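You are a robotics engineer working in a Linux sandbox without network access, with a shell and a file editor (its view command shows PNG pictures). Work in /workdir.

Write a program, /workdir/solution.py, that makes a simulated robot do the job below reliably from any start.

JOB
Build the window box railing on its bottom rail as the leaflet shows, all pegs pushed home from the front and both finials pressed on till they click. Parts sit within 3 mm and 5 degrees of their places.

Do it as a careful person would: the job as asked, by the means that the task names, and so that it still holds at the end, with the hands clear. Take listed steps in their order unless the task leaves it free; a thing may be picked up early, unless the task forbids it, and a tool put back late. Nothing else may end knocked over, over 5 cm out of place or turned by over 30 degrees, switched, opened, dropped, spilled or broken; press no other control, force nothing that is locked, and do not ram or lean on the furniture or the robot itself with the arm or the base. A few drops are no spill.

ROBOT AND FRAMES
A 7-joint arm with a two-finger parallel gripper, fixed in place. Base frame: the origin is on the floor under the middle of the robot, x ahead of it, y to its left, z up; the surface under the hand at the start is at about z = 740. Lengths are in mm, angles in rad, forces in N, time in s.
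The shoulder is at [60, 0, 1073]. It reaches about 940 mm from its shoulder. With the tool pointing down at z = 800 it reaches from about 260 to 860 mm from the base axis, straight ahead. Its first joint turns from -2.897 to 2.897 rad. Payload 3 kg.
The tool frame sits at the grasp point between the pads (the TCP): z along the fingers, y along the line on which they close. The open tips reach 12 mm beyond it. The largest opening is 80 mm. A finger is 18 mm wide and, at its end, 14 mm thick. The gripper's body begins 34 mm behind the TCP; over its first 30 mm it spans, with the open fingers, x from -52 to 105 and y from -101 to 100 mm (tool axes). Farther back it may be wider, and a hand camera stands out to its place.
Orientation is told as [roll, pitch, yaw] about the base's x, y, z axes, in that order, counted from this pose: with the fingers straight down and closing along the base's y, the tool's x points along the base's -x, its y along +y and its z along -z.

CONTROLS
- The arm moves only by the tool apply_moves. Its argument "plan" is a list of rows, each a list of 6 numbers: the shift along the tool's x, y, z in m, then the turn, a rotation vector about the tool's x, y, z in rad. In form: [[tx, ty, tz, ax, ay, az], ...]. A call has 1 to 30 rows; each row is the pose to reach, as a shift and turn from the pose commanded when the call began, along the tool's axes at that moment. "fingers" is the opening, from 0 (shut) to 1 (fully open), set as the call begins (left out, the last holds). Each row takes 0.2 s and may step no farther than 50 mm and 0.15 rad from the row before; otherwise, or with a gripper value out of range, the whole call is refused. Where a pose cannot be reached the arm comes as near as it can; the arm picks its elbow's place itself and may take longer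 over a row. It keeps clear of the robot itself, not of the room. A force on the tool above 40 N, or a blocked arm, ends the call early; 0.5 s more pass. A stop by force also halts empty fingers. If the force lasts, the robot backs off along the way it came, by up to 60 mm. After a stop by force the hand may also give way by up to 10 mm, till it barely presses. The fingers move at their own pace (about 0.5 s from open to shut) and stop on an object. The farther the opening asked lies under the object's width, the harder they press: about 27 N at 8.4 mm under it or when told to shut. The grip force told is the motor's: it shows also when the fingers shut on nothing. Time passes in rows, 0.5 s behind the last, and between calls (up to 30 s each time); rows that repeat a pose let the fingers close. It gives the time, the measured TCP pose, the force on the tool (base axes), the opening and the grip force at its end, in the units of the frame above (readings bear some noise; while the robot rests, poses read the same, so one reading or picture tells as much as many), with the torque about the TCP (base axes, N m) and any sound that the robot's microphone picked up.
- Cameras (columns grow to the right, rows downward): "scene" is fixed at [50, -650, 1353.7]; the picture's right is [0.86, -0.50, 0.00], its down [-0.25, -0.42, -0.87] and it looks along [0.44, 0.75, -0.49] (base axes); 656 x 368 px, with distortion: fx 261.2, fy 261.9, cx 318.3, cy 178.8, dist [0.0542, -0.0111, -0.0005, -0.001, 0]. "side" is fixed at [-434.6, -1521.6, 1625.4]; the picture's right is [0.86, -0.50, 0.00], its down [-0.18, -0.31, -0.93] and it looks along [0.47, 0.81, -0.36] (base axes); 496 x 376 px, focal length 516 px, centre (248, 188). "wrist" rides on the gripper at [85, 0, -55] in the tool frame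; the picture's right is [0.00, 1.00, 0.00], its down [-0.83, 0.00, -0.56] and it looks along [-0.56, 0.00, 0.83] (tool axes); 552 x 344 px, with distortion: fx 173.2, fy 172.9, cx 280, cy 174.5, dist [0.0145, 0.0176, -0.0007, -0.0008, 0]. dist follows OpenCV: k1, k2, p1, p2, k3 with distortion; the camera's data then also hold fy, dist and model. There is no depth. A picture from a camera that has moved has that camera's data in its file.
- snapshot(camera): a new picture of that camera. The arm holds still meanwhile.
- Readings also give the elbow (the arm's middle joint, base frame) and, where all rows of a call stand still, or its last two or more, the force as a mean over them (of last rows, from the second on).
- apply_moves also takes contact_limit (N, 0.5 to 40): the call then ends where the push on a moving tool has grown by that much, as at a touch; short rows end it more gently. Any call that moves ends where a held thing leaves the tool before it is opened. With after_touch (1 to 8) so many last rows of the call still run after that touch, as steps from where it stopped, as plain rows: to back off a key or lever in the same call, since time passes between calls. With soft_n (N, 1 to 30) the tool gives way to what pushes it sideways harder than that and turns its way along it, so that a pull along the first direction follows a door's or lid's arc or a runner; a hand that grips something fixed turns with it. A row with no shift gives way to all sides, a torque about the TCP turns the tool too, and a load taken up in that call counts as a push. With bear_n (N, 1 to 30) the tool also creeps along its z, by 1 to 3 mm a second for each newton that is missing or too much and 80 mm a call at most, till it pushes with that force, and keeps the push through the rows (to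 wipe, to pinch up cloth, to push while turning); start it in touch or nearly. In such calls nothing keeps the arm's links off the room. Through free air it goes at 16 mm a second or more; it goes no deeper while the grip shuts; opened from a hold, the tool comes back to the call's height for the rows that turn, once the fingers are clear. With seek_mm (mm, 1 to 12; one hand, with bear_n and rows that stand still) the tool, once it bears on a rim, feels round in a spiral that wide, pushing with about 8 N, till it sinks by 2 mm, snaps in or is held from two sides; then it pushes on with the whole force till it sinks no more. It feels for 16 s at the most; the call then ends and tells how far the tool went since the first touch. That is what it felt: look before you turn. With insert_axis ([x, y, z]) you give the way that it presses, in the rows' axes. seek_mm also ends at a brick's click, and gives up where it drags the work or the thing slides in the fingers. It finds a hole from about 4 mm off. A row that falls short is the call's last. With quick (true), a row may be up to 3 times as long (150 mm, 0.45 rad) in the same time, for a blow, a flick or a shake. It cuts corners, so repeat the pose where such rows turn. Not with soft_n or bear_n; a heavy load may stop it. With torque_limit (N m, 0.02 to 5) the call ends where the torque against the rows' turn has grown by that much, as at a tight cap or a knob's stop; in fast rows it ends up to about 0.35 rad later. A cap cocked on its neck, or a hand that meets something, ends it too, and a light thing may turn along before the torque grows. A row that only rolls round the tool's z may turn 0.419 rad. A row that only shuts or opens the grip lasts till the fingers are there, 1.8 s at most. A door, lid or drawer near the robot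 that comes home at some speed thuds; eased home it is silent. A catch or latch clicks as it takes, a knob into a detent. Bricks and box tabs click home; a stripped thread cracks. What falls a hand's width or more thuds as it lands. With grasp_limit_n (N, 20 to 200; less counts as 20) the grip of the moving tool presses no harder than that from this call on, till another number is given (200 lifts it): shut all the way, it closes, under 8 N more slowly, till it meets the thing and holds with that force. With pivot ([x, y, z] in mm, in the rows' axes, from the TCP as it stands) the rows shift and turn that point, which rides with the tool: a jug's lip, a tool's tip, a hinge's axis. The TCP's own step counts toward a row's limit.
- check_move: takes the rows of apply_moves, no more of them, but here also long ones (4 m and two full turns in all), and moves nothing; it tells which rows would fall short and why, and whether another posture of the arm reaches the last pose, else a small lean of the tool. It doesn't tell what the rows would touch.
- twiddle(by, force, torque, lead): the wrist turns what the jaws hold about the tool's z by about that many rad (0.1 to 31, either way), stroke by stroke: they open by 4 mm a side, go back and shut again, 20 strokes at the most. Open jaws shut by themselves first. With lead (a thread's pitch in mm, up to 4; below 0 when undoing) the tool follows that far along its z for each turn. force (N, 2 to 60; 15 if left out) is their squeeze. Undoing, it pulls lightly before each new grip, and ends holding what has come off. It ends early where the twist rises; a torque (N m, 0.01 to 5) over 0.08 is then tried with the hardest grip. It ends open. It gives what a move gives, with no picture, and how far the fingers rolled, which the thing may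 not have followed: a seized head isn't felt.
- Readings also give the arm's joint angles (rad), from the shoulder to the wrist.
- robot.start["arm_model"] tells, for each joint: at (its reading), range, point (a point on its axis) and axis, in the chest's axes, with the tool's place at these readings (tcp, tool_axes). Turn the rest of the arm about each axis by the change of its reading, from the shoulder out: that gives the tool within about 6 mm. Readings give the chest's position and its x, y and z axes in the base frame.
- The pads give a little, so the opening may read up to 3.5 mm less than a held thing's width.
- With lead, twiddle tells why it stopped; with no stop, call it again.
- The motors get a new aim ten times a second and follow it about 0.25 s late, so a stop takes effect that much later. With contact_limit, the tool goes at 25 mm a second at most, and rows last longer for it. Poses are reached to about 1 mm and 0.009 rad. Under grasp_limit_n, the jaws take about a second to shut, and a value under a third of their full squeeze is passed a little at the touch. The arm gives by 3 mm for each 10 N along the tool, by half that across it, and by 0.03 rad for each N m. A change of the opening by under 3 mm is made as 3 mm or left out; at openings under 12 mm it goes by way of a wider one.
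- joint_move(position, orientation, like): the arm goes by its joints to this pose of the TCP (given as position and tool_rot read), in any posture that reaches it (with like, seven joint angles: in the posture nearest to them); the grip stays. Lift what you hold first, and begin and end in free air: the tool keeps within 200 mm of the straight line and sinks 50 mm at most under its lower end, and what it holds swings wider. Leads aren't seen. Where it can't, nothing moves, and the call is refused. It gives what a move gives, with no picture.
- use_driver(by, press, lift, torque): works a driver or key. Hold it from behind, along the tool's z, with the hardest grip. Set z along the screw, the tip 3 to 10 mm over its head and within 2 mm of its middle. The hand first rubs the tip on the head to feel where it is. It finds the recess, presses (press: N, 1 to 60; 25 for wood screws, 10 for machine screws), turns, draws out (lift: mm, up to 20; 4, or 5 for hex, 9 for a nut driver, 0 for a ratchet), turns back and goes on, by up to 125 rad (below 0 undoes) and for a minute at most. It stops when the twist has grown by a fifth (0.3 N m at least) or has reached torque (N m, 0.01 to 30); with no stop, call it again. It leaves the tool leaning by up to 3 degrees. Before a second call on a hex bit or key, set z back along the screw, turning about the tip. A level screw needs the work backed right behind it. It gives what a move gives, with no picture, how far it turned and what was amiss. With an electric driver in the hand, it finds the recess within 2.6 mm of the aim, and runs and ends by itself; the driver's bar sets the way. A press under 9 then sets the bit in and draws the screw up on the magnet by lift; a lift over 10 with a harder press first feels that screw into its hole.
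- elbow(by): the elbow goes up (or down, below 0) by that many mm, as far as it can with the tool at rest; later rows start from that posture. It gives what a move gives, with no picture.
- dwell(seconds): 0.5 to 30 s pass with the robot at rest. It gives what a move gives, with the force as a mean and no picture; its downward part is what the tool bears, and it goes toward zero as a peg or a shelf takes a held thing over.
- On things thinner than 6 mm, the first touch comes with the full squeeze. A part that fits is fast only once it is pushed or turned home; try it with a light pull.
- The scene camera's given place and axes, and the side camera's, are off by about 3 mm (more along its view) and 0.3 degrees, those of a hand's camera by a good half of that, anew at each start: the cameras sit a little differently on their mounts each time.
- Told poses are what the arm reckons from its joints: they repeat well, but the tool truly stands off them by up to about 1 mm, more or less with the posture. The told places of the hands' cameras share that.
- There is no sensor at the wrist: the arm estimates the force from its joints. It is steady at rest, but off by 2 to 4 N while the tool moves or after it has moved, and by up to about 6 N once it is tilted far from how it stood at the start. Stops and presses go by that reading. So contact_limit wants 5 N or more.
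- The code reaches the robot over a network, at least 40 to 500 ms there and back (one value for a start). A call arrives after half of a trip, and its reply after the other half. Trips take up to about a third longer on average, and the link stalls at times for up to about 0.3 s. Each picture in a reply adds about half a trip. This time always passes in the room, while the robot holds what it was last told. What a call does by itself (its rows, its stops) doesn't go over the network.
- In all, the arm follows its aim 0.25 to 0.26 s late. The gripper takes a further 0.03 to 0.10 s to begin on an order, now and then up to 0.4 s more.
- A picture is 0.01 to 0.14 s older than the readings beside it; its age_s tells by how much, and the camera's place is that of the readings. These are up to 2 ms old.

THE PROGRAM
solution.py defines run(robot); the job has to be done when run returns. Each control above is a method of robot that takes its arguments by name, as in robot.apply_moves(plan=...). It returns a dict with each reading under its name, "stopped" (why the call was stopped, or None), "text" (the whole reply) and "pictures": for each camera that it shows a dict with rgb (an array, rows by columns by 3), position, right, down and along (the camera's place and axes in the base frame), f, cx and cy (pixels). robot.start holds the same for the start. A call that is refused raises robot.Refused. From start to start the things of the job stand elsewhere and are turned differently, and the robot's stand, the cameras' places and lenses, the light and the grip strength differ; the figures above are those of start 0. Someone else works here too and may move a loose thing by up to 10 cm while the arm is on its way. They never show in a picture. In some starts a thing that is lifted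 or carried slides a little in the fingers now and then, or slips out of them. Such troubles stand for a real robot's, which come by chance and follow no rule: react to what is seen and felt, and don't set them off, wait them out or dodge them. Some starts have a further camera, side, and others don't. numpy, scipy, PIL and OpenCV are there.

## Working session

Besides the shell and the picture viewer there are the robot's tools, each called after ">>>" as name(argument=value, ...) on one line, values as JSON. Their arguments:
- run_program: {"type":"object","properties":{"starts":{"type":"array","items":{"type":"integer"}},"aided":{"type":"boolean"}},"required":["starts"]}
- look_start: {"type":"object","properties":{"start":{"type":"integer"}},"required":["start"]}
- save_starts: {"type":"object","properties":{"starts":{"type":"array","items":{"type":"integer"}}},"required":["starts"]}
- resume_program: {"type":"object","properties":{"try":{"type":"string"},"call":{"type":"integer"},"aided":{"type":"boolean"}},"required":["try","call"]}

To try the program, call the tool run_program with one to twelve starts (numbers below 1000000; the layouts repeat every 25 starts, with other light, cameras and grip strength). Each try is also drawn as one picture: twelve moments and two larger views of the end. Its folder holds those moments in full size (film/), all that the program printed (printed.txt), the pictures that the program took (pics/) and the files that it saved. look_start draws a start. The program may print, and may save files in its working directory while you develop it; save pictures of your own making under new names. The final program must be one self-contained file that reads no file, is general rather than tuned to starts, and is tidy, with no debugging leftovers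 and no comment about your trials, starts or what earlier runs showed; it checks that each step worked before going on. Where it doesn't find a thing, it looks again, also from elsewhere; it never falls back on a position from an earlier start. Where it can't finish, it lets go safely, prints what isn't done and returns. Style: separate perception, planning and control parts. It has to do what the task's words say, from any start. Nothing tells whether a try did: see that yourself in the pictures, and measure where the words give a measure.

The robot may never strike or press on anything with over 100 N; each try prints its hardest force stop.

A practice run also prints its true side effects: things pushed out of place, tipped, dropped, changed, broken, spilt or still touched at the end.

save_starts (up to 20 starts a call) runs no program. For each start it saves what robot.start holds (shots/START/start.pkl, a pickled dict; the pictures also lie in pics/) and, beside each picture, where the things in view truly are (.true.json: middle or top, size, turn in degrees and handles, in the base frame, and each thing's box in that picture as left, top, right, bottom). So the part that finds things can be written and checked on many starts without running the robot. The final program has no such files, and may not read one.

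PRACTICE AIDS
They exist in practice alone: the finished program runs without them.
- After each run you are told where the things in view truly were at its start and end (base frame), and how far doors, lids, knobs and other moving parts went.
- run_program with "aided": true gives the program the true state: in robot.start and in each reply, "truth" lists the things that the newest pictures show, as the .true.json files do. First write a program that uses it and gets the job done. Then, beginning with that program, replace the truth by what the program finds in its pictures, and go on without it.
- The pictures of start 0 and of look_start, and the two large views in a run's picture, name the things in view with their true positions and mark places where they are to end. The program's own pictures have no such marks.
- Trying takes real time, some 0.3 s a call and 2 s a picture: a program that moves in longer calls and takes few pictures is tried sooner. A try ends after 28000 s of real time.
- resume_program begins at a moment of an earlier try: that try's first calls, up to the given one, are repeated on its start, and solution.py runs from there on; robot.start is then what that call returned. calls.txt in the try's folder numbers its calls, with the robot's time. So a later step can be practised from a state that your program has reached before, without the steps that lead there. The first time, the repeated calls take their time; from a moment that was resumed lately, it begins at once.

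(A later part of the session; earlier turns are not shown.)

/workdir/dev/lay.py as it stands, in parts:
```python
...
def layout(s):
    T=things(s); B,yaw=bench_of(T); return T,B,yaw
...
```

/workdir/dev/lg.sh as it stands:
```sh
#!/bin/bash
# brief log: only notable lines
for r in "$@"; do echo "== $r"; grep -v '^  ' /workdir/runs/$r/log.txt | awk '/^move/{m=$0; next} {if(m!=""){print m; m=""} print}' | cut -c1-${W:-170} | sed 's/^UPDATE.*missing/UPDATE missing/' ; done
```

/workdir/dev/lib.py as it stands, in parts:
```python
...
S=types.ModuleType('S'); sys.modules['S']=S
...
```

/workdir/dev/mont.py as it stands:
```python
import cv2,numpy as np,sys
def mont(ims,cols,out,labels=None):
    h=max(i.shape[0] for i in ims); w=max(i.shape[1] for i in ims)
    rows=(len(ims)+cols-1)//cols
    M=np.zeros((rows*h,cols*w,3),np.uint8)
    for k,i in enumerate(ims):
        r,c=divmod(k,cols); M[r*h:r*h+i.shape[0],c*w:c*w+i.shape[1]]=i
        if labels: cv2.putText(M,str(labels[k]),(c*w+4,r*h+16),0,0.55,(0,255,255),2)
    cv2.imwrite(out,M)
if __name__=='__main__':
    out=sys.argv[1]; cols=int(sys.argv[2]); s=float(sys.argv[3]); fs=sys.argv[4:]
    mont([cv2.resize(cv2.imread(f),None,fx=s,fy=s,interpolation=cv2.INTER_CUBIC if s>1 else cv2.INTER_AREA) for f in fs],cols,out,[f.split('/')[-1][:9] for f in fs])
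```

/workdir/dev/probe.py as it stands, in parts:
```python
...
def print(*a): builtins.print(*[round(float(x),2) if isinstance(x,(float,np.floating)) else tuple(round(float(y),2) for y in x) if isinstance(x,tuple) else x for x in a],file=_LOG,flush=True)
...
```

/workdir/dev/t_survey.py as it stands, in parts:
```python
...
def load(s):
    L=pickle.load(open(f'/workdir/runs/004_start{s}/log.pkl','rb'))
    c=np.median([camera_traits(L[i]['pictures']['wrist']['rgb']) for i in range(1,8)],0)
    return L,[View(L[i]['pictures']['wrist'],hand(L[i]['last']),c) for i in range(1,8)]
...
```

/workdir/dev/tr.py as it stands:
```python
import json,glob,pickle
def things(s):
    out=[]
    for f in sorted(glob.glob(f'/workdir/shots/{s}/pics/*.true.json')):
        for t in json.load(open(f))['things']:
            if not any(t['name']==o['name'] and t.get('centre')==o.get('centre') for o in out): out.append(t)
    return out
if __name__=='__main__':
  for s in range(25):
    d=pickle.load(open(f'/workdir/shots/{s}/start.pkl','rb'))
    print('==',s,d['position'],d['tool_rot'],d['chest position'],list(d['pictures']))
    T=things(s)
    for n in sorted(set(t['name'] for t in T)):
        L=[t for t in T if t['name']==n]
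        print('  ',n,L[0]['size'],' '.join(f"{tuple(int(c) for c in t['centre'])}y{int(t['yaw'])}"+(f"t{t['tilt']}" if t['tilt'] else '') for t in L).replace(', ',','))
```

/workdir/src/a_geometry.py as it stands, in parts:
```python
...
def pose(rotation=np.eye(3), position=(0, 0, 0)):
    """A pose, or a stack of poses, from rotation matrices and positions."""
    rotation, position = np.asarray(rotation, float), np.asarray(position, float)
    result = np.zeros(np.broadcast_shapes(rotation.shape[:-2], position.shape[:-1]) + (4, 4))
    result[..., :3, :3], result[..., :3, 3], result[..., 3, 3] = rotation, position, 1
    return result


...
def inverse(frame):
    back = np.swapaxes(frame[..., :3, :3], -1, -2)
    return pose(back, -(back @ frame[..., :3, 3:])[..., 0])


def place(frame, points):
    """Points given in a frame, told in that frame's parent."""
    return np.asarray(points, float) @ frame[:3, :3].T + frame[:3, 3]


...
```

>>> run_program(starts=[102,114,119,116,111,107,197,106,113,115,112,118], aided=true)

```text
start 102: the program ran to its end; ended at 1214 s after 719 calls; force stops 0; side effects: none; picture: runs/018_start102/film.png
truly, at the start (base frame, mm): heart board middle [-14.0, 672.0, 824.0], turned -45.0 degrees; fir board middle [-64.0, 721.0, 824.0], turned -45.0 degrees; heart board middle [-22.0, 764.0, 824.0], turned -45.0 degrees; fir board middle [28.0, 714.0, 824.0], turned -45.0 degrees; heart board middle [113.0, 799.0, 824.0], turned -45.0 degrees; fir board middle [70.0, 757.0, 824.0], turned -45.0 degrees; heart board middle [21.0, 806.0, 824.0], turned -45.0 degrees; railing post middle [365.0, 383.0, 757.0], turned -127.0 degrees; peg middle [481.0, 461.0, 747.0], turned -179.0 degrees; peg middle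 [489.0, 302.0, 760.0], turned -43.0 degrees; railing post middle [448.0, 299.0, 774.0], turned -153.0 degrees; peg middle [509.0, 272.0, 760.0], turned -45.0 degrees; peg middle [535.0, 247.0, 760.0], turned -45.0 degrees; top rail middle [194.0, 456.0, 767.0], turned -45.0 degrees; finial middle [328.0, 216.0, 764.0], turned -61.0 degrees; finial middle [453.0, 208.0, 764.0], turned -53.0 degrees
truly, at the end (base frame, mm): heart board middle [412.0, 458.0, 858.0], turned -45.0 degrees; fir board middle [304.0, 565.0, 858.0], turned -45.0 degrees; heart board middle [340.0, 529.0, 858.0], turned -45.0 degrees; fir board middle [376.0, 493.0, 858.0], turned -45.0 degrees; heart board middle [196.0, 674.0, 858.0], turned -45.0 degrees; fir board middle [232.0, 638.0, 858.0], turned -45.0 degrees; heart board middle [268.0, 601.0, 858.0], turned -45.0 degrees; railing post middle [446.0, 425.0, 869.0], turned 135.0 degrees; peg middle [439.0, 418.0, 939.0], turned 135.0 degrees; peg middle [156.0, 700.0, 939.0], turned -45.0 degrees; railing post middle [163.0, 707.0, 869.0], turned -45.0 degrees; peg middle [438.0, 418.0, 784.0], turned -45.0 degrees; peg middle [155.0, 700.0, 784.0], turned -44.0 degrees; top rail middle [304.0, 566.0, 941.0], turned -45.0 degrees; finial middle [446.0, 425.0, 980.0], turned -51.0 degrees; finial middle [163.0, 707.0, 980.0], turned 3.0 degrees

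start 114: the program ran to its end; ended at 992 s after 628 calls; force stops 0; side effects: none; picture: runs/018_start114/film.png
truly, at the start (base frame, mm): heart board middle [365.0, 535.0, 824.0], turned -90.0 degrees; fir board middle [365.0, 605.0, 824.0], turned -90.0 degrees; heart board middle [425.0, 605.0, 824.0], turned -90.0 degrees; fir board middle [425.0, 535.0, 824.0], turned -90.0 degrees; heart board middle [545.0, 535.0, 824.0], turned -90.0 degrees; fir board middle [485.0, 535.0, 824.0], turned -90.0 degrees; heart board middle [485.0, 605.0, 824.0], turned -90.0 degrees; railing post middle [266.0, -55.0, 757.0], turned 164.0 degrees; peg middle [428.0, -43.0, 757.0], turned -92.0 degrees; peg middle [452.0, -82.0, 760.0], turned -90.0 degrees; railing post middle [398.0, -47.0, 781.0], turned -91.0 degrees; peg middle [452.0, -118.0, 760.0], turned -90.0 degrees; peg middle [452.0, -154.0, 760.0], turned -90.0 degrees; top rail middle [360.0, 235.0, 767.0], turned -90.0 degrees; finial middle [329.0, -51.0, 756.0], turned -159.0 degrees; finial middle [354.0, -136.0, 764.0], turned -68.0 degrees
truly, at the end (base frame, mm): heart board middle [515.0, 286.0, 858.0], turned -90.0 degrees; fir board middle [515.0, 235.0, 858.0], turned -90.0 degrees; heart board middle [515.0, 82.0, 858.0], turned -90.0 degrees; fir board middle [515.0, 133.0, 858.0], turned -90.0 degrees; heart board middle [515.0, 388.0, 858.0], turned -90.0 degrees; fir board middle [515.0, 337.0, 858.0], turned -90.0 degrees; heart board middle [515.0, 184.0, 858.0], turned -90.0 degrees; railing post middle [515.0, 435.0, 869.0], turned 90.0 degrees; peg middle [505.0, 34.0, 784.0], turned -90.0 degrees; railing post middle [515.0, 35.0, 869.0], turned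 90.0 degrees; peg middle [506.0, 435.0, 939.0], turned -90.0 degrees; peg middle [505.0, 435.0, 784.0], turned -89.0 degrees; top rail middle [515.0, 235.0, 941.0], turned -90.0 degrees; finial middle [515.0, 35.0, 980.0], turned -156.0 degrees; finial middle [515.0, 435.0, 980.0], turned -37.0 degrees; railing leaflet middle [691.0, 232.0, 873.0], turned -88.0 degrees

start 119: the program ran to its end; ended at 915 s after 538 calls; force stops 1, the hardest at 41 N; side effects: none; picture: runs/018_start119/film.png
truly, at the start (base frame, mm): heart board middle [-14.0, 601.0, 824.0], turned -45.0 degrees; fir board middle [-64.0, 651.0, 824.0], turned -45.0 degrees; heart board middle [-21.0, 693.0, 824.0], turned -45.0 degrees; fir board middle [28.0, 643.0, 824.0], turned -45.0 degrees; heart board middle [113.0, 728.0, 824.0], turned -45.0 degrees; fir board middle [70.0, 686.0, 824.0], turned -45.0 degrees; heart board middle [21.0, 735.0, 824.0], turned -45.0 degrees; railing post middle [261.0, 165.0, 757.0], turned -114.0 degrees; peg middle [458.0, 252.0, 760.0], turned -45.0 degrees; peg middle [484.0, 227.0, 760.0], turned -45.0 degrees; railing post middle [609.0, 388.0, 757.0], turned 12.0 degrees; peg middle [509.0, 201.0, 760.0], turned -45.0 degrees; peg middle [535.0, 176.0, 760.0], turned -45.0 degrees; top rail middle [194.0, 385.0, 767.0], turned -45.0 degrees; finial middle [416.0, 320.0, 764.0], turned -62.0 degrees; finial middle [437.0, 67.0, 764.0], turned -55.0 degrees
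truly, at the end (base frame, mm): heart board middle [412.0, 387.0, 858.0], turned -45.0 degrees; fir board middle [304.0, 495.0, 858.0], turned -45.0 degrees; heart board middle [340.0, 459.0, 858.0], turned -45.0 degrees; fir board middle [376.0, 423.0, 858.0], turned -45.0 degrees; heart board middle [195.0, 603.0, 858.0], turned -45.0 degrees; fir board middle [232.0, 567.0, 858.0], turned -45.0 degrees; heart board middle [268.0, 531.0, 858.0], turned -45.0 degrees; railing post middle [446.0, 354.0, 869.0], turned 135.0 degrees; peg middle [156.0, 630.0, 784.0], turned -45.0 degrees; peg middle [439.0, 347.0, 784.0], turned -44.0 degrees; railing post middle [163.0, 637.0, 869.0], turned -45.0 degrees; peg middle [156.0, 630.0, 939.0], turned -45.0 degrees; peg middle [439.0, 348.0, 939.0], turned -45.0 degrees; top rail middle [304.0, 495.0, 941.0], turned -45.0 degrees; finial middle [446.0, 354.0, 980.0], turned -87.0 degrees; finial middle [163.0, 637.0, 980.0], turned 6.0 degrees

start 116: the program ran to its end; ended at 1119 s after 701 calls; force stops 0; side effects: none; picture: runs/018_start116/film.png
truly, at the start (base frame, mm): heart board middle [92.0, 707.0, 824.0], turned -45.0 degrees; fir board middle [42.0, 757.0, 824.0], turned -45.0 degrees; heart board middle [85.0, 799.0, 824.0], turned -45.0 degrees; fir board middle [134.0, 750.0, 824.0], turned -45.0 degrees; heart board middle [219.0, 834.0, 824.0], turned -45.0 degrees; fir board middle [176.0, 792.0, 824.0], turned -45.0 degrees; heart board middle [127.0, 842.0, 824.0], turned -45.0 degrees; railing post middle [739.0, 424.0, 757.0], turned 39.0 degrees; peg middle [564.0, 358.0, 760.0], turned -45.0 degrees; peg middle [590.0, 333.0, 760.0], turned -45.0 degrees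; railing post middle [647.0, 529.0, 840.0], turned 53.0 degrees; peg middle [615.0, 307.0, 760.0], turned -45.0 degrees; peg middle [641.0, 282.0, 760.0], turned -45.0 degrees; top rail middle [312.0, 497.0, 767.0], turned 148.0 degrees; finial middle [512.0, 314.0, 764.0], turned -28.0 degrees; finial middle [563.0, 212.0, 764.0], turned -32.0 degrees
truly, at the end (base frame, mm): heart board middle [518.0, 493.0, 858.0], turned -45.0 degrees; fir board middle [410.0, 601.0, 858.0], turned -45.0 degrees; heart board middle [446.0, 565.0, 858.0], turned -45.0 degrees; fir board middle [482.0, 529.0, 858.0], turned -45.0 degrees; heart board middle [301.0, 709.0, 858.0], turned -45.0 degrees; fir board middle [338.0, 673.0, 858.0], turned -45.0 degrees; heart board middle [373.0, 637.0, 858.0], turned 135.0 degrees; railing post middle [552.0, 460.0, 869.0], turned 135.0 degrees; peg middle [544.0, 453.0, 784.0], turned -45.0 degrees; peg middle [262.0, 735.0, 939.0], turned -45.0 degrees; railing post middle [269.0, 743.0, 869.0], turned 135.0 degrees; peg middle [546.0, 453.0, 939.0], turned -45.0 degrees; peg middle [261.0, 735.0, 785.0], turned -45.0 degrees; top rail middle [410.0, 602.0, 941.0], turned 135.0 degrees; finial middle [552.0, 460.0, 980.0], turned -30.0 degrees; finial middle [269.0, 743.0, 980.0], turned 0.0 degrees

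start 111: the program ran to its end; ended at 795 s after 512 calls; force stops 0; side effects: none; picture: runs/018_start111/film.png
truly, at the start (base frame, mm): heart board middle [21.0, 636.0, 824.0], turned -45.0 degrees; fir board middle [-28.0, 686.0, 824.0], turned -45.0 degrees; heart board middle [14.0, 728.0, 824.0], turned -45.0 degrees; fir board middle [64.0, 679.0, 824.0], turned -45.0 degrees; heart board middle [148.0, 764.0, 824.0], turned -45.0 degrees; fir board middle [106.0, 721.0, 824.0], turned -45.0 degrees; heart board middle [57.0, 771.0, 824.0], turned -45.0 degrees; railing post middle [379.0, 372.0, 757.0], turned -128.0 degrees; peg middle [519.0, 262.0, 760.0], turned -45.0 degrees; railing post middle [457.0, 283.0, 769.0], turned -46.0 degrees; peg middle [545.0, 237.0, 760.0], turned -45.0 degrees; peg middle [570.0, 211.0, 760.0], turned -45.0 degrees; top rail middle [230.0, 421.0, 767.0], turned -45.0 degrees; finial middle [403.0, 173.0, 764.0], turned -40.0 degrees; finial middle [469.0, 105.0, 764.0], turned -39.0 degrees
truly, at the end (base frame, mm): heart board middle [448.0, 422.0, 858.0], turned -45.0 degrees; fir board middle [339.0, 530.0, 858.0], turned -45.0 degrees; heart board middle [376.0, 494.0, 858.0], turned -45.0 degrees; fir board middle [412.0, 458.0, 858.0], turned -45.0 degrees; heart board middle [231.0, 639.0, 858.0], turned -45.0 degrees; fir board middle [267.0, 602.0, 858.0], turned -45.0 degrees; heart board middle [303.0, 566.0, 858.0], turned -45.0 degrees; railing post middle [198.0, 672.0, 869.0], turned 135.0 degrees; peg middle [475.0, 382.0, 939.0], turned -45.0 degrees; peg middle [191.0, 665.0, 939.0], turned -45.0 degrees; railing post middle [481.0, 389.0, 869.0], turned -45.0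 degrees; peg middle [474.0, 382.0, 784.0], turned -45.0 degrees; peg middle [191.0, 665.0, 784.0], turned -45.0 degrees; top rail middle [340.0, 531.0, 941.0], turned -45.0 degrees; finial middle [481.0, 389.0, 980.0], turned -28.0 degrees; finial middle [198.0, 672.0, 980.0], turned 25.0 degrees

start 107: the program ran to its end; ended at 807 s after 492 calls; force stops 0; side effects: none; picture: runs/018_start107/film.png
truly, at the start (base frame, mm): heart board middle [21.0, 636.0, 824.0], turned -45.0 degrees; fir board middle [-28.0, 686.0, 824.0], turned -45.0 degrees; heart board middle [14.0, 728.0, 824.0], turned -45.0 degrees; fir board middle [64.0, 679.0, 824.0], turned -45.0 degrees; heart board middle [148.0, 764.0, 824.0], turned -45.0 degrees; fir board middle [106.0, 721.0, 824.0], turned -45.0 degrees; heart board middle [57.0, 771.0, 824.0], turned -45.0 degrees; railing post middle [660.0, 354.0, 757.0], turned -136.0 degrees; peg middle [495.0, 289.0, 760.0], turned -47.0 degrees; peg middle [519.0, 262.0, 760.0], turned -45.0 degrees; railing post middle [512.0, 350.0, 760.0], turned 111.0 degrees; peg middle [545.0, 237.0, 760.0], turned -45.0 degrees; peg middle [570.0, 211.0, 760.0], turned -45.0 degrees; top rail middle [230.0, 421.0, 767.0], turned -45.0 degrees; finial middle [442.0, 209.0, 764.0], turned -45.0 degrees; finial middle [491.0, 159.0, 764.0], turned -45.0 degrees
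truly, at the end (base frame, mm): heart board middle [448.0, 422.0, 858.0], turned -45.0 degrees; fir board middle [340.0, 530.0, 858.0], turned -45.0 degrees; heart board middle [376.0, 494.0, 858.0], turned -45.0 degrees; fir board middle [412.0, 458.0, 858.0], turned -45.0 degrees; heart board middle [231.0, 639.0, 858.0], turned -45.0 degrees; fir board middle [267.0, 602.0, 858.0], turned -45.0 degrees; heart board middle [303.0, 566.0, 858.0], turned -45.0 degrees; railing post middle [481.0, 389.0, 869.0], turned 135.0 degrees; peg middle [191.0, 665.0, 784.0], turned 136.0 degrees; peg middle [191.0, 665.0, 939.0], turned -45.0 degrees; railing post middle [198.0, 672.0, 869.0], turned -45.0 degrees; peg middle [475.0, 382.0, 939.0], turned -45.0 degrees; peg middle [474.0, 382.0, 784.0], turned -45.0 degrees; top rail middle [340.0, 530.0, 941.0], turned -45.0 degrees; finial middle [481.0, 389.0, 980.0], turned -29.0 degrees; finial middle [198.0, 672.0, 980.0], turned 18.0 degrees

start 197: the program ran to its end; ended at 805 s after 532 calls; force stops 0; side effects: none; picture: runs/018_start197/film.png
truly, at the start (base frame, mm): heart board middle [415.0, 535.0, 824.0], turned -90.0 degrees; fir board middle [415.0, 605.0, 824.0], turned -90.0 degrees; heart board middle [475.0, 605.0, 824.0], turned -90.0 degrees; fir board middle [475.0, 535.0, 824.0], turned -90.0 degrees; heart board middle [595.0, 535.0, 824.0], turned -90.0 degrees; fir board middle [535.0, 535.0, 824.0], turned -90.0 degrees; heart board middle [535.0, 605.0, 824.0], turned -90.0 degrees; railing post middle [500.0, 174.0, 757.0], turned -18.0 degrees; peg middle [502.0, -46.0, 760.0], turned -90.0 degrees; peg middle [502.0, -82.0, 760.0], turned -90.0 degrees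; railing post middle [674.0, -41.0, 757.0], turned -161.0 degrees; peg middle [502.0, -118.0, 760.0], turned -90.0 degrees; peg middle [502.0, -154.0, 760.0], turned -90.0 degrees; top rail middle [410.0, 235.0, 767.0], turned -90.0 degrees; finial middle [345.0, -53.0, 764.0], turned -127.0 degrees; finial middle [321.0, -117.0, 764.0], turned -90.0 degrees
truly, at the end (base frame, mm): heart board middle [565.0, 82.0, 858.0], turned -90.0 degrees; fir board middle [565.0, 235.0, 858.0], turned -90.0 degrees; heart board middle [565.0, 184.0, 858.0], turned -90.0 degrees; fir board middle [565.0, 133.0, 858.0], turned -90.0 degrees; heart board middle [565.0, 388.0, 858.0], turned -90.0 degrees; fir board middle [565.0, 337.0, 858.0], turned -90.0 degrees; heart board middle [565.0, 286.0, 858.0], turned -90.0 degrees; railing post middle [565.0, 35.0, 869.0], turned 90.0 degrees; peg middle [555.0, 34.0, 784.0], turned -89.0 degrees; peg middle [556.0, 435.0, 939.0], turned -90.0 degrees; railing post middle [565.0, 435.0, 869.0], turned 90.0 degrees; peg middle [556.0, 35.0, 939.0], turned -90.0 degrees; peg middle [555.0, 435.0, 784.0], turned -89.0 degrees; top rail middle [566.0, 235.0, 941.0], turned -90.0 degrees; finial middle [565.0, 35.0, 980.0], turned -124.0 degrees; finial middle [565.0, 435.0, 980.0], turned -139.0 degrees

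start 106: the program ran to its end; ended at 1564 s after 989 calls; force stops 1, the hardest at 41 N; side effects: none; picture: runs/018_start106/film.png
truly, at the start (base frame, mm): heart board middle [415.0, 485.0, 824.0], turned -90.0 degrees; fir board middle [415.0, 555.0, 824.0], turned -90.0 degrees; heart board middle [475.0, 555.0, 824.0], turned -90.0 degrees; fir board middle [475.0, 485.0, 824.0], turned -90.0 degrees; heart board middle [595.0, 485.0, 824.0], turned -90.0 degrees; fir board middle [535.0, 485.0, 824.0], turned -90.0 degrees; heart board middle [535.0, 555.0, 824.0], turned -90.0 degrees; railing post middle [491.0, 141.0, 757.0], turned 172.0 degrees; peg middle [502.0, -96.0, 760.0], turned -90.0 degrees; peg middle [502.0, -132.0, 760.0], turned -90.0 degrees; railing post middle [332.0, -175.0, 757.0], turned -138.0 degrees; peg middle [502.0, -168.0, 760.0], turned -90.0 degrees; peg middle [502.0, -204.0, 760.0], turned -90.0 degrees; top rail middle [410.0, 185.0, 767.0], turned -90.0 degrees; finial middle [337.0, -60.0, 764.0], turned -55.0 degrees; finial middle [420.0, -92.0, 764.0], turned -95.0 degrees
truly, at the end (base frame, mm): heart board middle [565.0, 32.0, 858.0], turned -90.0 degrees; fir board middle [565.0, 185.0, 858.0], turned -90.0 degrees; heart board middle [565.0, 134.0, 858.0], turned -90.0 degrees; fir board middle [565.0, 83.0, 858.0], turned -90.0 degrees; heart board middle [565.0, 338.0, 858.0], turned -90.0 degrees; fir board middle [565.0, 287.0, 858.0], turned -90.0 degrees; heart board middle [565.0, 236.0, 858.0], turned -90.0 degrees; railing post middle [565.0, 385.0, 869.0], turned 90.0 degrees; peg middle [556.0, 385.0, 939.0], turned -90.0 degrees; peg middle [555.0, -15.0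, 784.0], turned -91.0 degrees; railing post middle [565.0, -15.0, 869.0], turned 90.0 degrees; peg middle [555.0, 385.0, 784.0], turned -90.0 degrees; peg middle [556.0, -16.0, 939.0], turned 90.0 degrees; top rail middle [565.0, 185.0, 941.0], turned -90.0 degrees; finial middle [565.0, -15.0, 980.0], turned -31.0 degrees; finial middle [565.0, 385.0, 980.0], turned -60.0 degrees

start 113: the program ran to its end; ended at 948 s after 570 calls; force stops 0; side effects: none; picture: runs/018_start113/film.png
truly, at the start (base frame, mm): heart board middle [127.0, 601.0, 824.0], turned -45.0 degrees; fir board middle [78.0, 651.0, 824.0], turned -45.0 degrees; heart board middle [120.0, 693.0, 824.0], turned -45.0 degrees; fir board middle [170.0, 643.0, 824.0], turned -45.0 degrees; heart board middle [255.0, 728.0, 824.0], turned -45.0 degrees; fir board middle [212.0, 686.0, 824.0], turned -45.0 degrees; heart board middle [163.0, 735.0, 824.0], turned -45.0 degrees; railing post middle [551.0, 274.0, 840.0], turned 69.0 degrees; peg middle [573.0, 222.0, 749.0], turned -89.0 degrees; peg middle [625.0, 227.0, 760.0], turned -45.0 degrees; railing post middle [471.0, 134.0, 757.0], turned 98.0 degrees; peg middle [651.0, 201.0, 760.0], turned -45.0 degrees; peg middle [676.0, 176.0, 760.0], turned -45.0 degrees; top rail middle [336.0, 385.0, 767.0], turned -45.0 degrees; finial middle [548.0, 173.0, 764.0], turned -45.0 degrees; finial middle [575.0, 69.0, 764.0], turned -45.0 degrees
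truly, at the end (base frame, mm): heart board middle [554.0, 387.0, 858.0], turned -45.0 degrees; fir board middle [446.0, 495.0, 858.0], turned -45.0 degrees; heart board middle [482.0, 459.0, 858.0], turned -45.0 degrees; fir board middle [518.0, 423.0, 858.0], turned -45.0 degrees; heart board middle [337.0, 603.0, 858.0], turned -45.0 degrees; fir board middle [373.0, 567.0, 858.0], turned -45.0 degrees; heart board middle [409.0, 531.0, 858.0], turned -45.0 degrees; railing post middle [304.0, 637.0, 869.0], turned 135.0 degrees; peg middle [297.0, 630.0, 939.0], turned -45.0 degrees; railing post middle [587.0, 354.0, 869.0], turned -45.0 degrees; peg middle [580.0, 347.0, 784.0], turned -46.0 degrees; peg middle [297.0, 630.0, 784.0], turned -45.0 degrees; top rail middle [446.0, 495.0, 941.0], turned -45.0 degrees; finial middle [587.0, 354.0, 980.0], turned -25.0 degrees; finial middle [304.0, 637.0, 980.0], turned 13.0 degrees; railing leaflet middle [606.0, 579.0, 873.0], turned -48.0 degrees

start 115: the program ran to its end; ended at 764 s after 464 calls; force stops 0; side effects: none; picture: runs/018_start115/film.png
truly, at the start (base frame, mm): heart board middle [465.0, 585.0, 824.0], turned -90.0 degrees; fir board middle [465.0, 655.0, 824.0], turned -90.0 degrees; heart board middle [525.0, 655.0, 824.0], turned -90.0 degrees; fir board middle [525.0, 585.0, 824.0], turned -90.0 degrees; heart board middle [645.0, 585.0, 824.0], turned -90.0 degrees; fir board middle [585.0, 585.0, 824.0], turned -90.0 degrees; heart board middle [585.0, 655.0, 824.0], turned -90.0 degrees; railing post middle [799.0, -12.0, 757.0], turned -171.0 degrees; peg middle [552.0, 4.0, 760.0], turned -90.0 degrees; peg middle [552.0, -32.0, 760.0], turned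 -90.0 degrees; railing post middle [397.0, 2.0, 757.0], turned -17.0 degrees; peg middle [552.0, -68.0, 760.0], turned -90.0 degrees; peg middle [552.0, -104.0, 760.0], turned -90.0 degrees; top rail middle [457.0, 294.0, 767.0], turned -90.0 degrees; finial middle [561.0, 73.0, 764.0], turned -85.0 degrees; finial middle [479.0, -83.0, 764.0], turned -82.0 degrees
truly, at the end (base frame, mm): heart board middle [615.0, 132.0, 858.0], turned -90.0 degrees; fir board middle [615.0, 285.0, 858.0], turned -90.0 degrees; heart board middle [615.0, 234.0, 858.0], turned -90.0 degrees; fir board middle [615.0, 183.0, 858.0], turned -90.0 degrees; heart board middle [615.0, 438.0, 858.0], turned -90.0 degrees; fir board middle [615.0, 387.0, 858.0], turned -90.0 degrees; heart board middle [615.0, 336.0, 858.0], turned -90.0 degrees; railing post middle [615.0, 85.0, 870.0], turned 90.0 degrees; peg middle [605.0, 85.0, 784.0], turned -89.0 degrees; peg middle [606.0, 485.0, 939.0], turned -90.0 degrees; railing post middle [615.0, 485.0, 870.0], turned 90.0 degrees; peg middle [606.0, 85.0, 940.0], turned -90.0 degrees; peg middle [605.0, 485.0, 784.0], turned -90.0 degrees; top rail middle [615.0, 285.0, 941.0], turned -90.0 degrees; finial middle [615.0, 85.0, 980.0], turned -31.0 degrees; finial middle [615.0, 484.0, 980.0], turned -51.0 degrees

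start 112: the program ran to its end; ended at 908 s after 524 calls; force stops 0; side effects: none; picture: runs/018_start112/film.png
truly, at the start (base frame, mm): heart board middle [415.0, 485.0, 824.0], turned -90.0 degrees; fir board middle [415.0, 555.0, 824.0], turned -90.0 degrees; heart board middle [475.0, 555.0, 824.0], turned -90.0 degrees; fir board middle [475.0, 485.0, 824.0], turned -90.0 degrees; heart board middle [595.0, 485.0, 824.0], turned -90.0 degrees; fir board middle [535.0, 485.0, 824.0], turned -90.0 degrees; heart board middle [535.0, 555.0, 824.0], turned -90.0 degrees; railing post middle [344.0, -23.0, 757.0], turned 21.0 degrees; peg middle [483.0, -46.0, 747.0], turned -129.0 degrees; peg middle [502.0, -132.0, 760.0], turned -87.0 degrees; railing post middle [453.0, -116.0, 773.0], turned 99.0 degrees; peg middle [502.0, -168.0, 760.0], turned -90.0 degrees; peg middle [502.0, -204.0, 760.0], turned -90.0 degrees; top rail middle [410.0, 185.0, 767.0], turned -90.0 degrees; finial middle [476.0, -13.0, 764.0], turned -74.0 degrees; finial middle [435.0, -157.0, 764.0], turned -98.0 degrees
truly, at the end (base frame, mm): heart board middle [565.0, 32.0, 858.0], turned -90.0 degrees; fir board middle [565.0, 185.0, 858.0], turned -90.0 degrees; heart board middle [565.0, 134.0, 858.0], turned -90.0 degrees; fir board middle [565.0, 83.0, 858.0], turned -90.0 degrees; heart board middle [565.0, 338.0, 858.0], turned -90.0 degrees; fir board middle [565.0, 287.0, 858.0], turned -90.0 degrees; heart board middle [565.0, 236.0, 858.0], turned -90.0 degrees; railing post middle [565.0, -15.0, 869.0], turned -90.0 degrees; peg middle [556.0, -15.0, 939.0], turned -90.0 degrees; peg middle [556.0, 385.0, 939.0], turned -90.0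 degrees; railing post middle [565.0, 385.0, 869.0], turned -90.0 degrees; peg middle [555.0, -15.0, 784.0], turned -90.0 degrees; peg middle [555.0, 385.0, 784.0], turned -89.0 degrees; top rail middle [565.0, 185.0, 941.0], turned -90.0 degrees; finial middle [565.0, -15.0, 980.0], turned -140.0 degrees; finial middle [565.0, 385.0, 980.0], turned -50.0 degrees

start 118: the program ran to its end; ended at 855 s after 587 calls; force stops 1, the hardest at 47 N; side effects: none; picture: runs/018_start118/film.png
truly, at the start (base frame, mm): heart board middle [57.0, 672.0, 824.0], turned -45.0 degrees; fir board middle [7.0, 721.0, 824.0], turned -45.0 degrees; heart board middle [49.0, 764.0, 824.0], turned -45.0 degrees; fir board middle [99.0, 714.0, 824.0], turned -45.0 degrees; heart board middle [184.0, 799.0, 824.0], turned -45.0 degrees; fir board middle [141.0, 757.0, 824.0], turned -45.0 degrees; heart board middle [92.0, 806.0, 824.0], turned -45.0 degrees; railing post middle [394.0, 597.0, 840.0], turned -40.0 degrees; peg middle [529.0, 323.0, 760.0], turned -45.0 degrees; peg middle [555.0, 297.0, 760.0], turned -45.0 degrees; railing post middle [586.0, 219.0, 771.0], turned -135.0 degrees; peg middle [580.0, 272.0, 760.0], turned -47.0 degrees; peg middle [540.0, 246.0, 749.0], turned -92.0 degrees; top rail middle [265.0, 456.0, 767.0], turned -45.0 degrees; finial middle [363.0, 262.0, 764.0], turned -76.0 degrees; finial middle [516.0, 178.0, 764.0], turned -48.0 degrees
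truly, at the end (base frame, mm): heart board middle [483.0, 457.0, 858.0], turned -45.0 degrees; fir board middle [375.0, 565.0, 858.0], turned -45.0 degrees; heart board middle [411.0, 529.0, 858.0], turned -45.0 degrees; fir board middle [447.0, 493.0, 858.0], turned -45.0 degrees; heart board middle [266.0, 674.0, 858.0], turned -45.0 degrees; fir board middle [303.0, 638.0, 858.0], turned -45.0 degrees; heart board middle [339.0, 602.0, 858.0], turned -45.0 degrees; railing post middle [234.0, 707.0, 869.0], turned -45.0 degrees; peg middle [225.0, 699.0, 785.0], turned -44.0 degrees; peg middle [509.0, 418.0, 785.0], turned -45.0 degrees; railing post middle [517.0, 424.0, 869.0], turned 135.0 degrees; peg middle [227.0, 700.0, 939.0], turned -45.0 degrees; peg middle [510.0, 418.0, 939.0], turned -45.0 degrees; top rail middle [375.0, 566.0, 941.0], turned -45.0 degrees; finial middle [517.0, 424.0, 980.0], turned -44.0 degrees; finial middle [234.0, 707.0, 980.0], turned 16.0 degrees
```

```bash
cd /workdir; cat > dev/final_check.py <<'EOF'
# last truth seen for each seat (aided runs): distance to nominal place
from lib import *
from lay import layout
for run in sys.argv[1:]:
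    _,B,yaw=layout(int(run.split('start')[1])%25)
    T=[]
    for f in sorted(glob.glob(f'/workdir/runs/{run}/s*.pkl'))[-6:]:
        T+=pickle.load(open(f,'rb'))['truth'] or []
    worst=[]
    for name,kind,seats in S.STEPS:
        for s in seats:
            c=[(np.linalg.norm(S.place(S.inverse(B),t['centre'])-s.pose[:3,3]),t['tilt']) for t in T if kind.name in t['name']]
            worst.append((round(min(c)[0],1),kind.name))
    print(run,sorted(worst)[::-1][:3])
EOF
cd dev; python final_check.py 018_start113 018_start114 018_start116 018_start118| sed 's/np.float64//g'; cd ..; cat > dev/lg2.sh <<'EOF'
#!/bin/bash
for r in "$@"; do W=${W:-120} /workdir/dev/lg.sh $r | grep -v '^bench\|^The rail\|^inspected\|^UPDATE missing \[\]\|^UPDATE \[\|^CONFIRM .* True\|^INSERTED.*calls 1[01]$\|^FOLLOW' | awk '/^move/{m=$0; next} /^END/{m=""} {if(m!=""){print m; m=""} print}'; done
EOF
chmod +x dev/lg2.sh; dev/lg2.sh $(cd runs; ls -d 018*)
```

```text
018_start113 [((1.5), 'peg'), ((1.3), 'top rail'), ((1.0), 'peg')]
018_start114 [((1.5), 'peg'), ((1.1), 'peg'), ((1.1), 'peg')]
018_start116 [((1.7), 'peg'), ((1.4), 'peg'), ((1.3), 'top rail')]
018_start118 [((2.1), 'peg'), ((1.2), 'peg'), ((1.2), 'peg')]
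== 018_start102
move Transfer peg [40, -219, 7] None 0.35 t 180.1
CONFIRM peg False [0. 0. 0. 0. 0. 0.] 0.00 0.00 0
SETBACK the peg is not where it was # 105
move Transfer peg [40, -219, 8] None 0.63 t 241.4
GRIP SHIFT [-3.   0.  14.7  0.   0.  -0. ] 1.00 0.45 884
move NoneType
SETBACK no peg can be brought in # 465
UPDATE missing
move Transfer peg [177, -291, 7] None 0.78 t 848.2
CONFIRM peg False [0. 0. 0. 0. 0. 0.] -0.14 0.20 778
move Transfer peg [160, -286, 6] None 1.15 t 907.2
SETBACK the part has slipped out # 544
UPDATE missing
move Transfer finial [-230, -264, 24] [0, -200, 240] 0.36 t 1091.8
CONFIRM finial False [0. 0. 0. 0. 0. 0.] -2.18 0.00 1645
SETBACK the finial is not where it was # 643
END 1394 cpu 204 t 1213.8
== 018_start106
move NoneType
SETBACK no post can be brought in # 116
move NoneType
SETBACK no post can be brought in # 192
move NoneType
SETBACK no post can be brought in # 266
move NoneType
SETBACK no post can be brought in # 340
move Transfer peg [-63, -390, 20] [-10, 200, 45] 2.11 t 786.3
INSERTED 3.65 calls 55
CONFIRM peg False [0. 0. 0. 0. 0. 0.] -1.48 0.14 654
CONFIRM peg False [0. 0. 0. 0. 0. 0.] -1.44 0.24 619
SETBACK the peg is not where it should be # 545
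move Drag peg [-31, 238, 7] [-43, -25, 0] 10.85 t 1349.1
UPDATE missing [
END 1900 cpu 461 t 1563.6
== 018_start107
move Transfer post [-246, -203, 17] [0, -200, 130] 2.64 t 157.1
INSERTED 1.55 calls 12
move Transfer fir board [-90, 300, 84] [0, -102, 118] 0.43 t 470.5
CONFIRM fir board False [0. 0. 0. 0. 0. 0.] -0.05 0.37 1015
END 1082 cpu 123 t 806.7
== 018_start111
move Transfer post [-91, -258, 29] None 0.26 t 134.1
CONFIRM post False [0. 0. 0. 0. 0. 0.] -0.15 0.15 10002
SETBACK the post is not where it was # 82
END 1092 cpu 140 t 794.8
== 018_start112
move Transfer post [-221, -208, 17] [0, -200, 130] 1.66 t 113.8
CONFIRM post False [0. 0. 0. 0. 0. 0.] 0.18 0.64 2176
SETBACK the post is not where it was # 64
move Transfer heart board [-30, 371, 84] [0, 51, 118] 0.42 t 471.0
CONFIRM heart board False [0. 0. 0. 0. 0. 0.] 0.35 0.25 1485
END 1206 cpu 151 t 907.2
== 018_start113
move Transfer post [-237, -273, 17] [0, -200, 130] 2.4 t 99.1
SETBACK the part has slipped out # 62
move Transfer heart board [-90, 370, 84] [0, -51, 118] 0.4 t 385.2
GRIP SHIFT [-0.   0.3 18.  -0.1 -0.3 -0. ] 0.73 0.83 1979
move Transfer finial [-198, -296, 22] [0, -200, 240] 0.24 t 818.8
CONFIRM finial False [0. 0. 0. 0. 0. 0.] -2.19 0.03 1811
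SETBACK the finial is not where it was # 489
END 1198 cpu 148 t 947.1
== 018_start114
move Transfer post [-249, -290, 17] [0, 200, 130] 3.43 t 117.3
SETBACK a move was refused: it found no way there; nothing moved # 87
move Transfer post [-118, -282, 41] [0, -200, 130] 3.81 t 182.3
SETBACK a move was refused: it found no way there; nothing moved # 117
move Transfer heart board [-150, 300, 83] [0, -153, 118] 0.44 t 357.6
SETBACK the part has slipped out # 215
move Transfer heart board [30, 300, 83] [0, 153, 118] 0.94 t 523.3
SETBACK the part has slipped out # 326
move Transfer finial [-186, -287, 13] [0, -200, 240] 2.48 t 921.5
SETBACK a move was refused: it found no way there; nothing moved # 587
SETBACK a move was refused: it found no way there; nothing moved # 588
END 1239 cpu 160 t 992.0
== 018_start115
END 1022 cpu 118 t 763.3
== 018_start116
move Transfer post [117, -219, 101] [0, 200, 130] 0.46 t 99.9
SETBACK the post has slipped # 65
move Transfer post [107, -359, 17] [0, -200, 130] 3.26 t 172.3
SETBACK the arm was stopped: None # 109
SETBACK the arm was stopped: None # 110
move Transfer post [-238, -72, 17] [0, -200, 130] 1.3 t 271.5
SETBACK the arm was stopped: the held thing left the tool; the commanded pose is now the measured one # 172
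move Transfer heart board [-89, 370, 85] [0, 153, 118] 0.44 t 682.0
CONFIRM heart board False [0. 0. 0. 0. 0. 0.] -0.33 0.30 1070
SETBACK the heart board is not where it was # 421
END 1357 cpu 190 t 1118.3
== 018_start118
move Transfer fir board [-90, 300, 84] [0, -102, 118] 0.43 t 376.1
CONFIRM fir board False [0. 0. 0. 0. 0. 0.] 0.33 0.48 1022
move Transfer peg [-109, -343, 10] [-10, -200, 200] 1.74 t 552.7
GRIP SHIFT [ 1.8 -0.1  6.3  0.  -0.  -0. ] 0.99 0.45 767
CONFIRM peg False [0. 0. 0. 0. 0. 0.] -1.26 0.23 469
CONFIRM peg False [0. 0. 0. 0. 0. 0.] -1.15 0.25 709
SETBACK the peg is not where it should be # 412
END 1105 cpu 126 t 855.1
== 018_start119
move Transfer fir board [-30, 300, 84] [0, 102, 118] 0.48 t 541.7
INSERTED 2.54 calls 12
move Transfer finial [151, -281, 25] [0, 200, 240] 0.27 t 740.4
CONFIRM finial False [0. 0. 0. 0. 0. 0.] -2.17 0.06 1675
SETBACK the finial is not where it was # 431
END 1170 cpu 132 t 914.9
== 018_start197
move Transfer post [184, -329, 17] [0, 200, 130] 1.62 t 96.2
CONFIRM post False [0. 0. 0. 0. 0. 0.] -2.20 0.10 4181
SETBACK the post is not where it was # 58
END 1104 cpu 142 t 804.5
```

```bash
cd /workdir; ls; wc -l src/*; ls runs | tail -15
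```

```text
dev
pics
runs
shots
solution.py
src
start0
v
   319 src/a_geometry.py
   375 src/b_models.py
   582 src/c_perception.py
   554 src/d_planning.py
   510 src/e_control.py
  2340 total
017_start6
017_start7
017_start9
018_start102
018_start106
018_start107
018_start111
018_start112
018_start113
018_start114
018_start115
018_start116
018_start118
018_start119
018_start197
```

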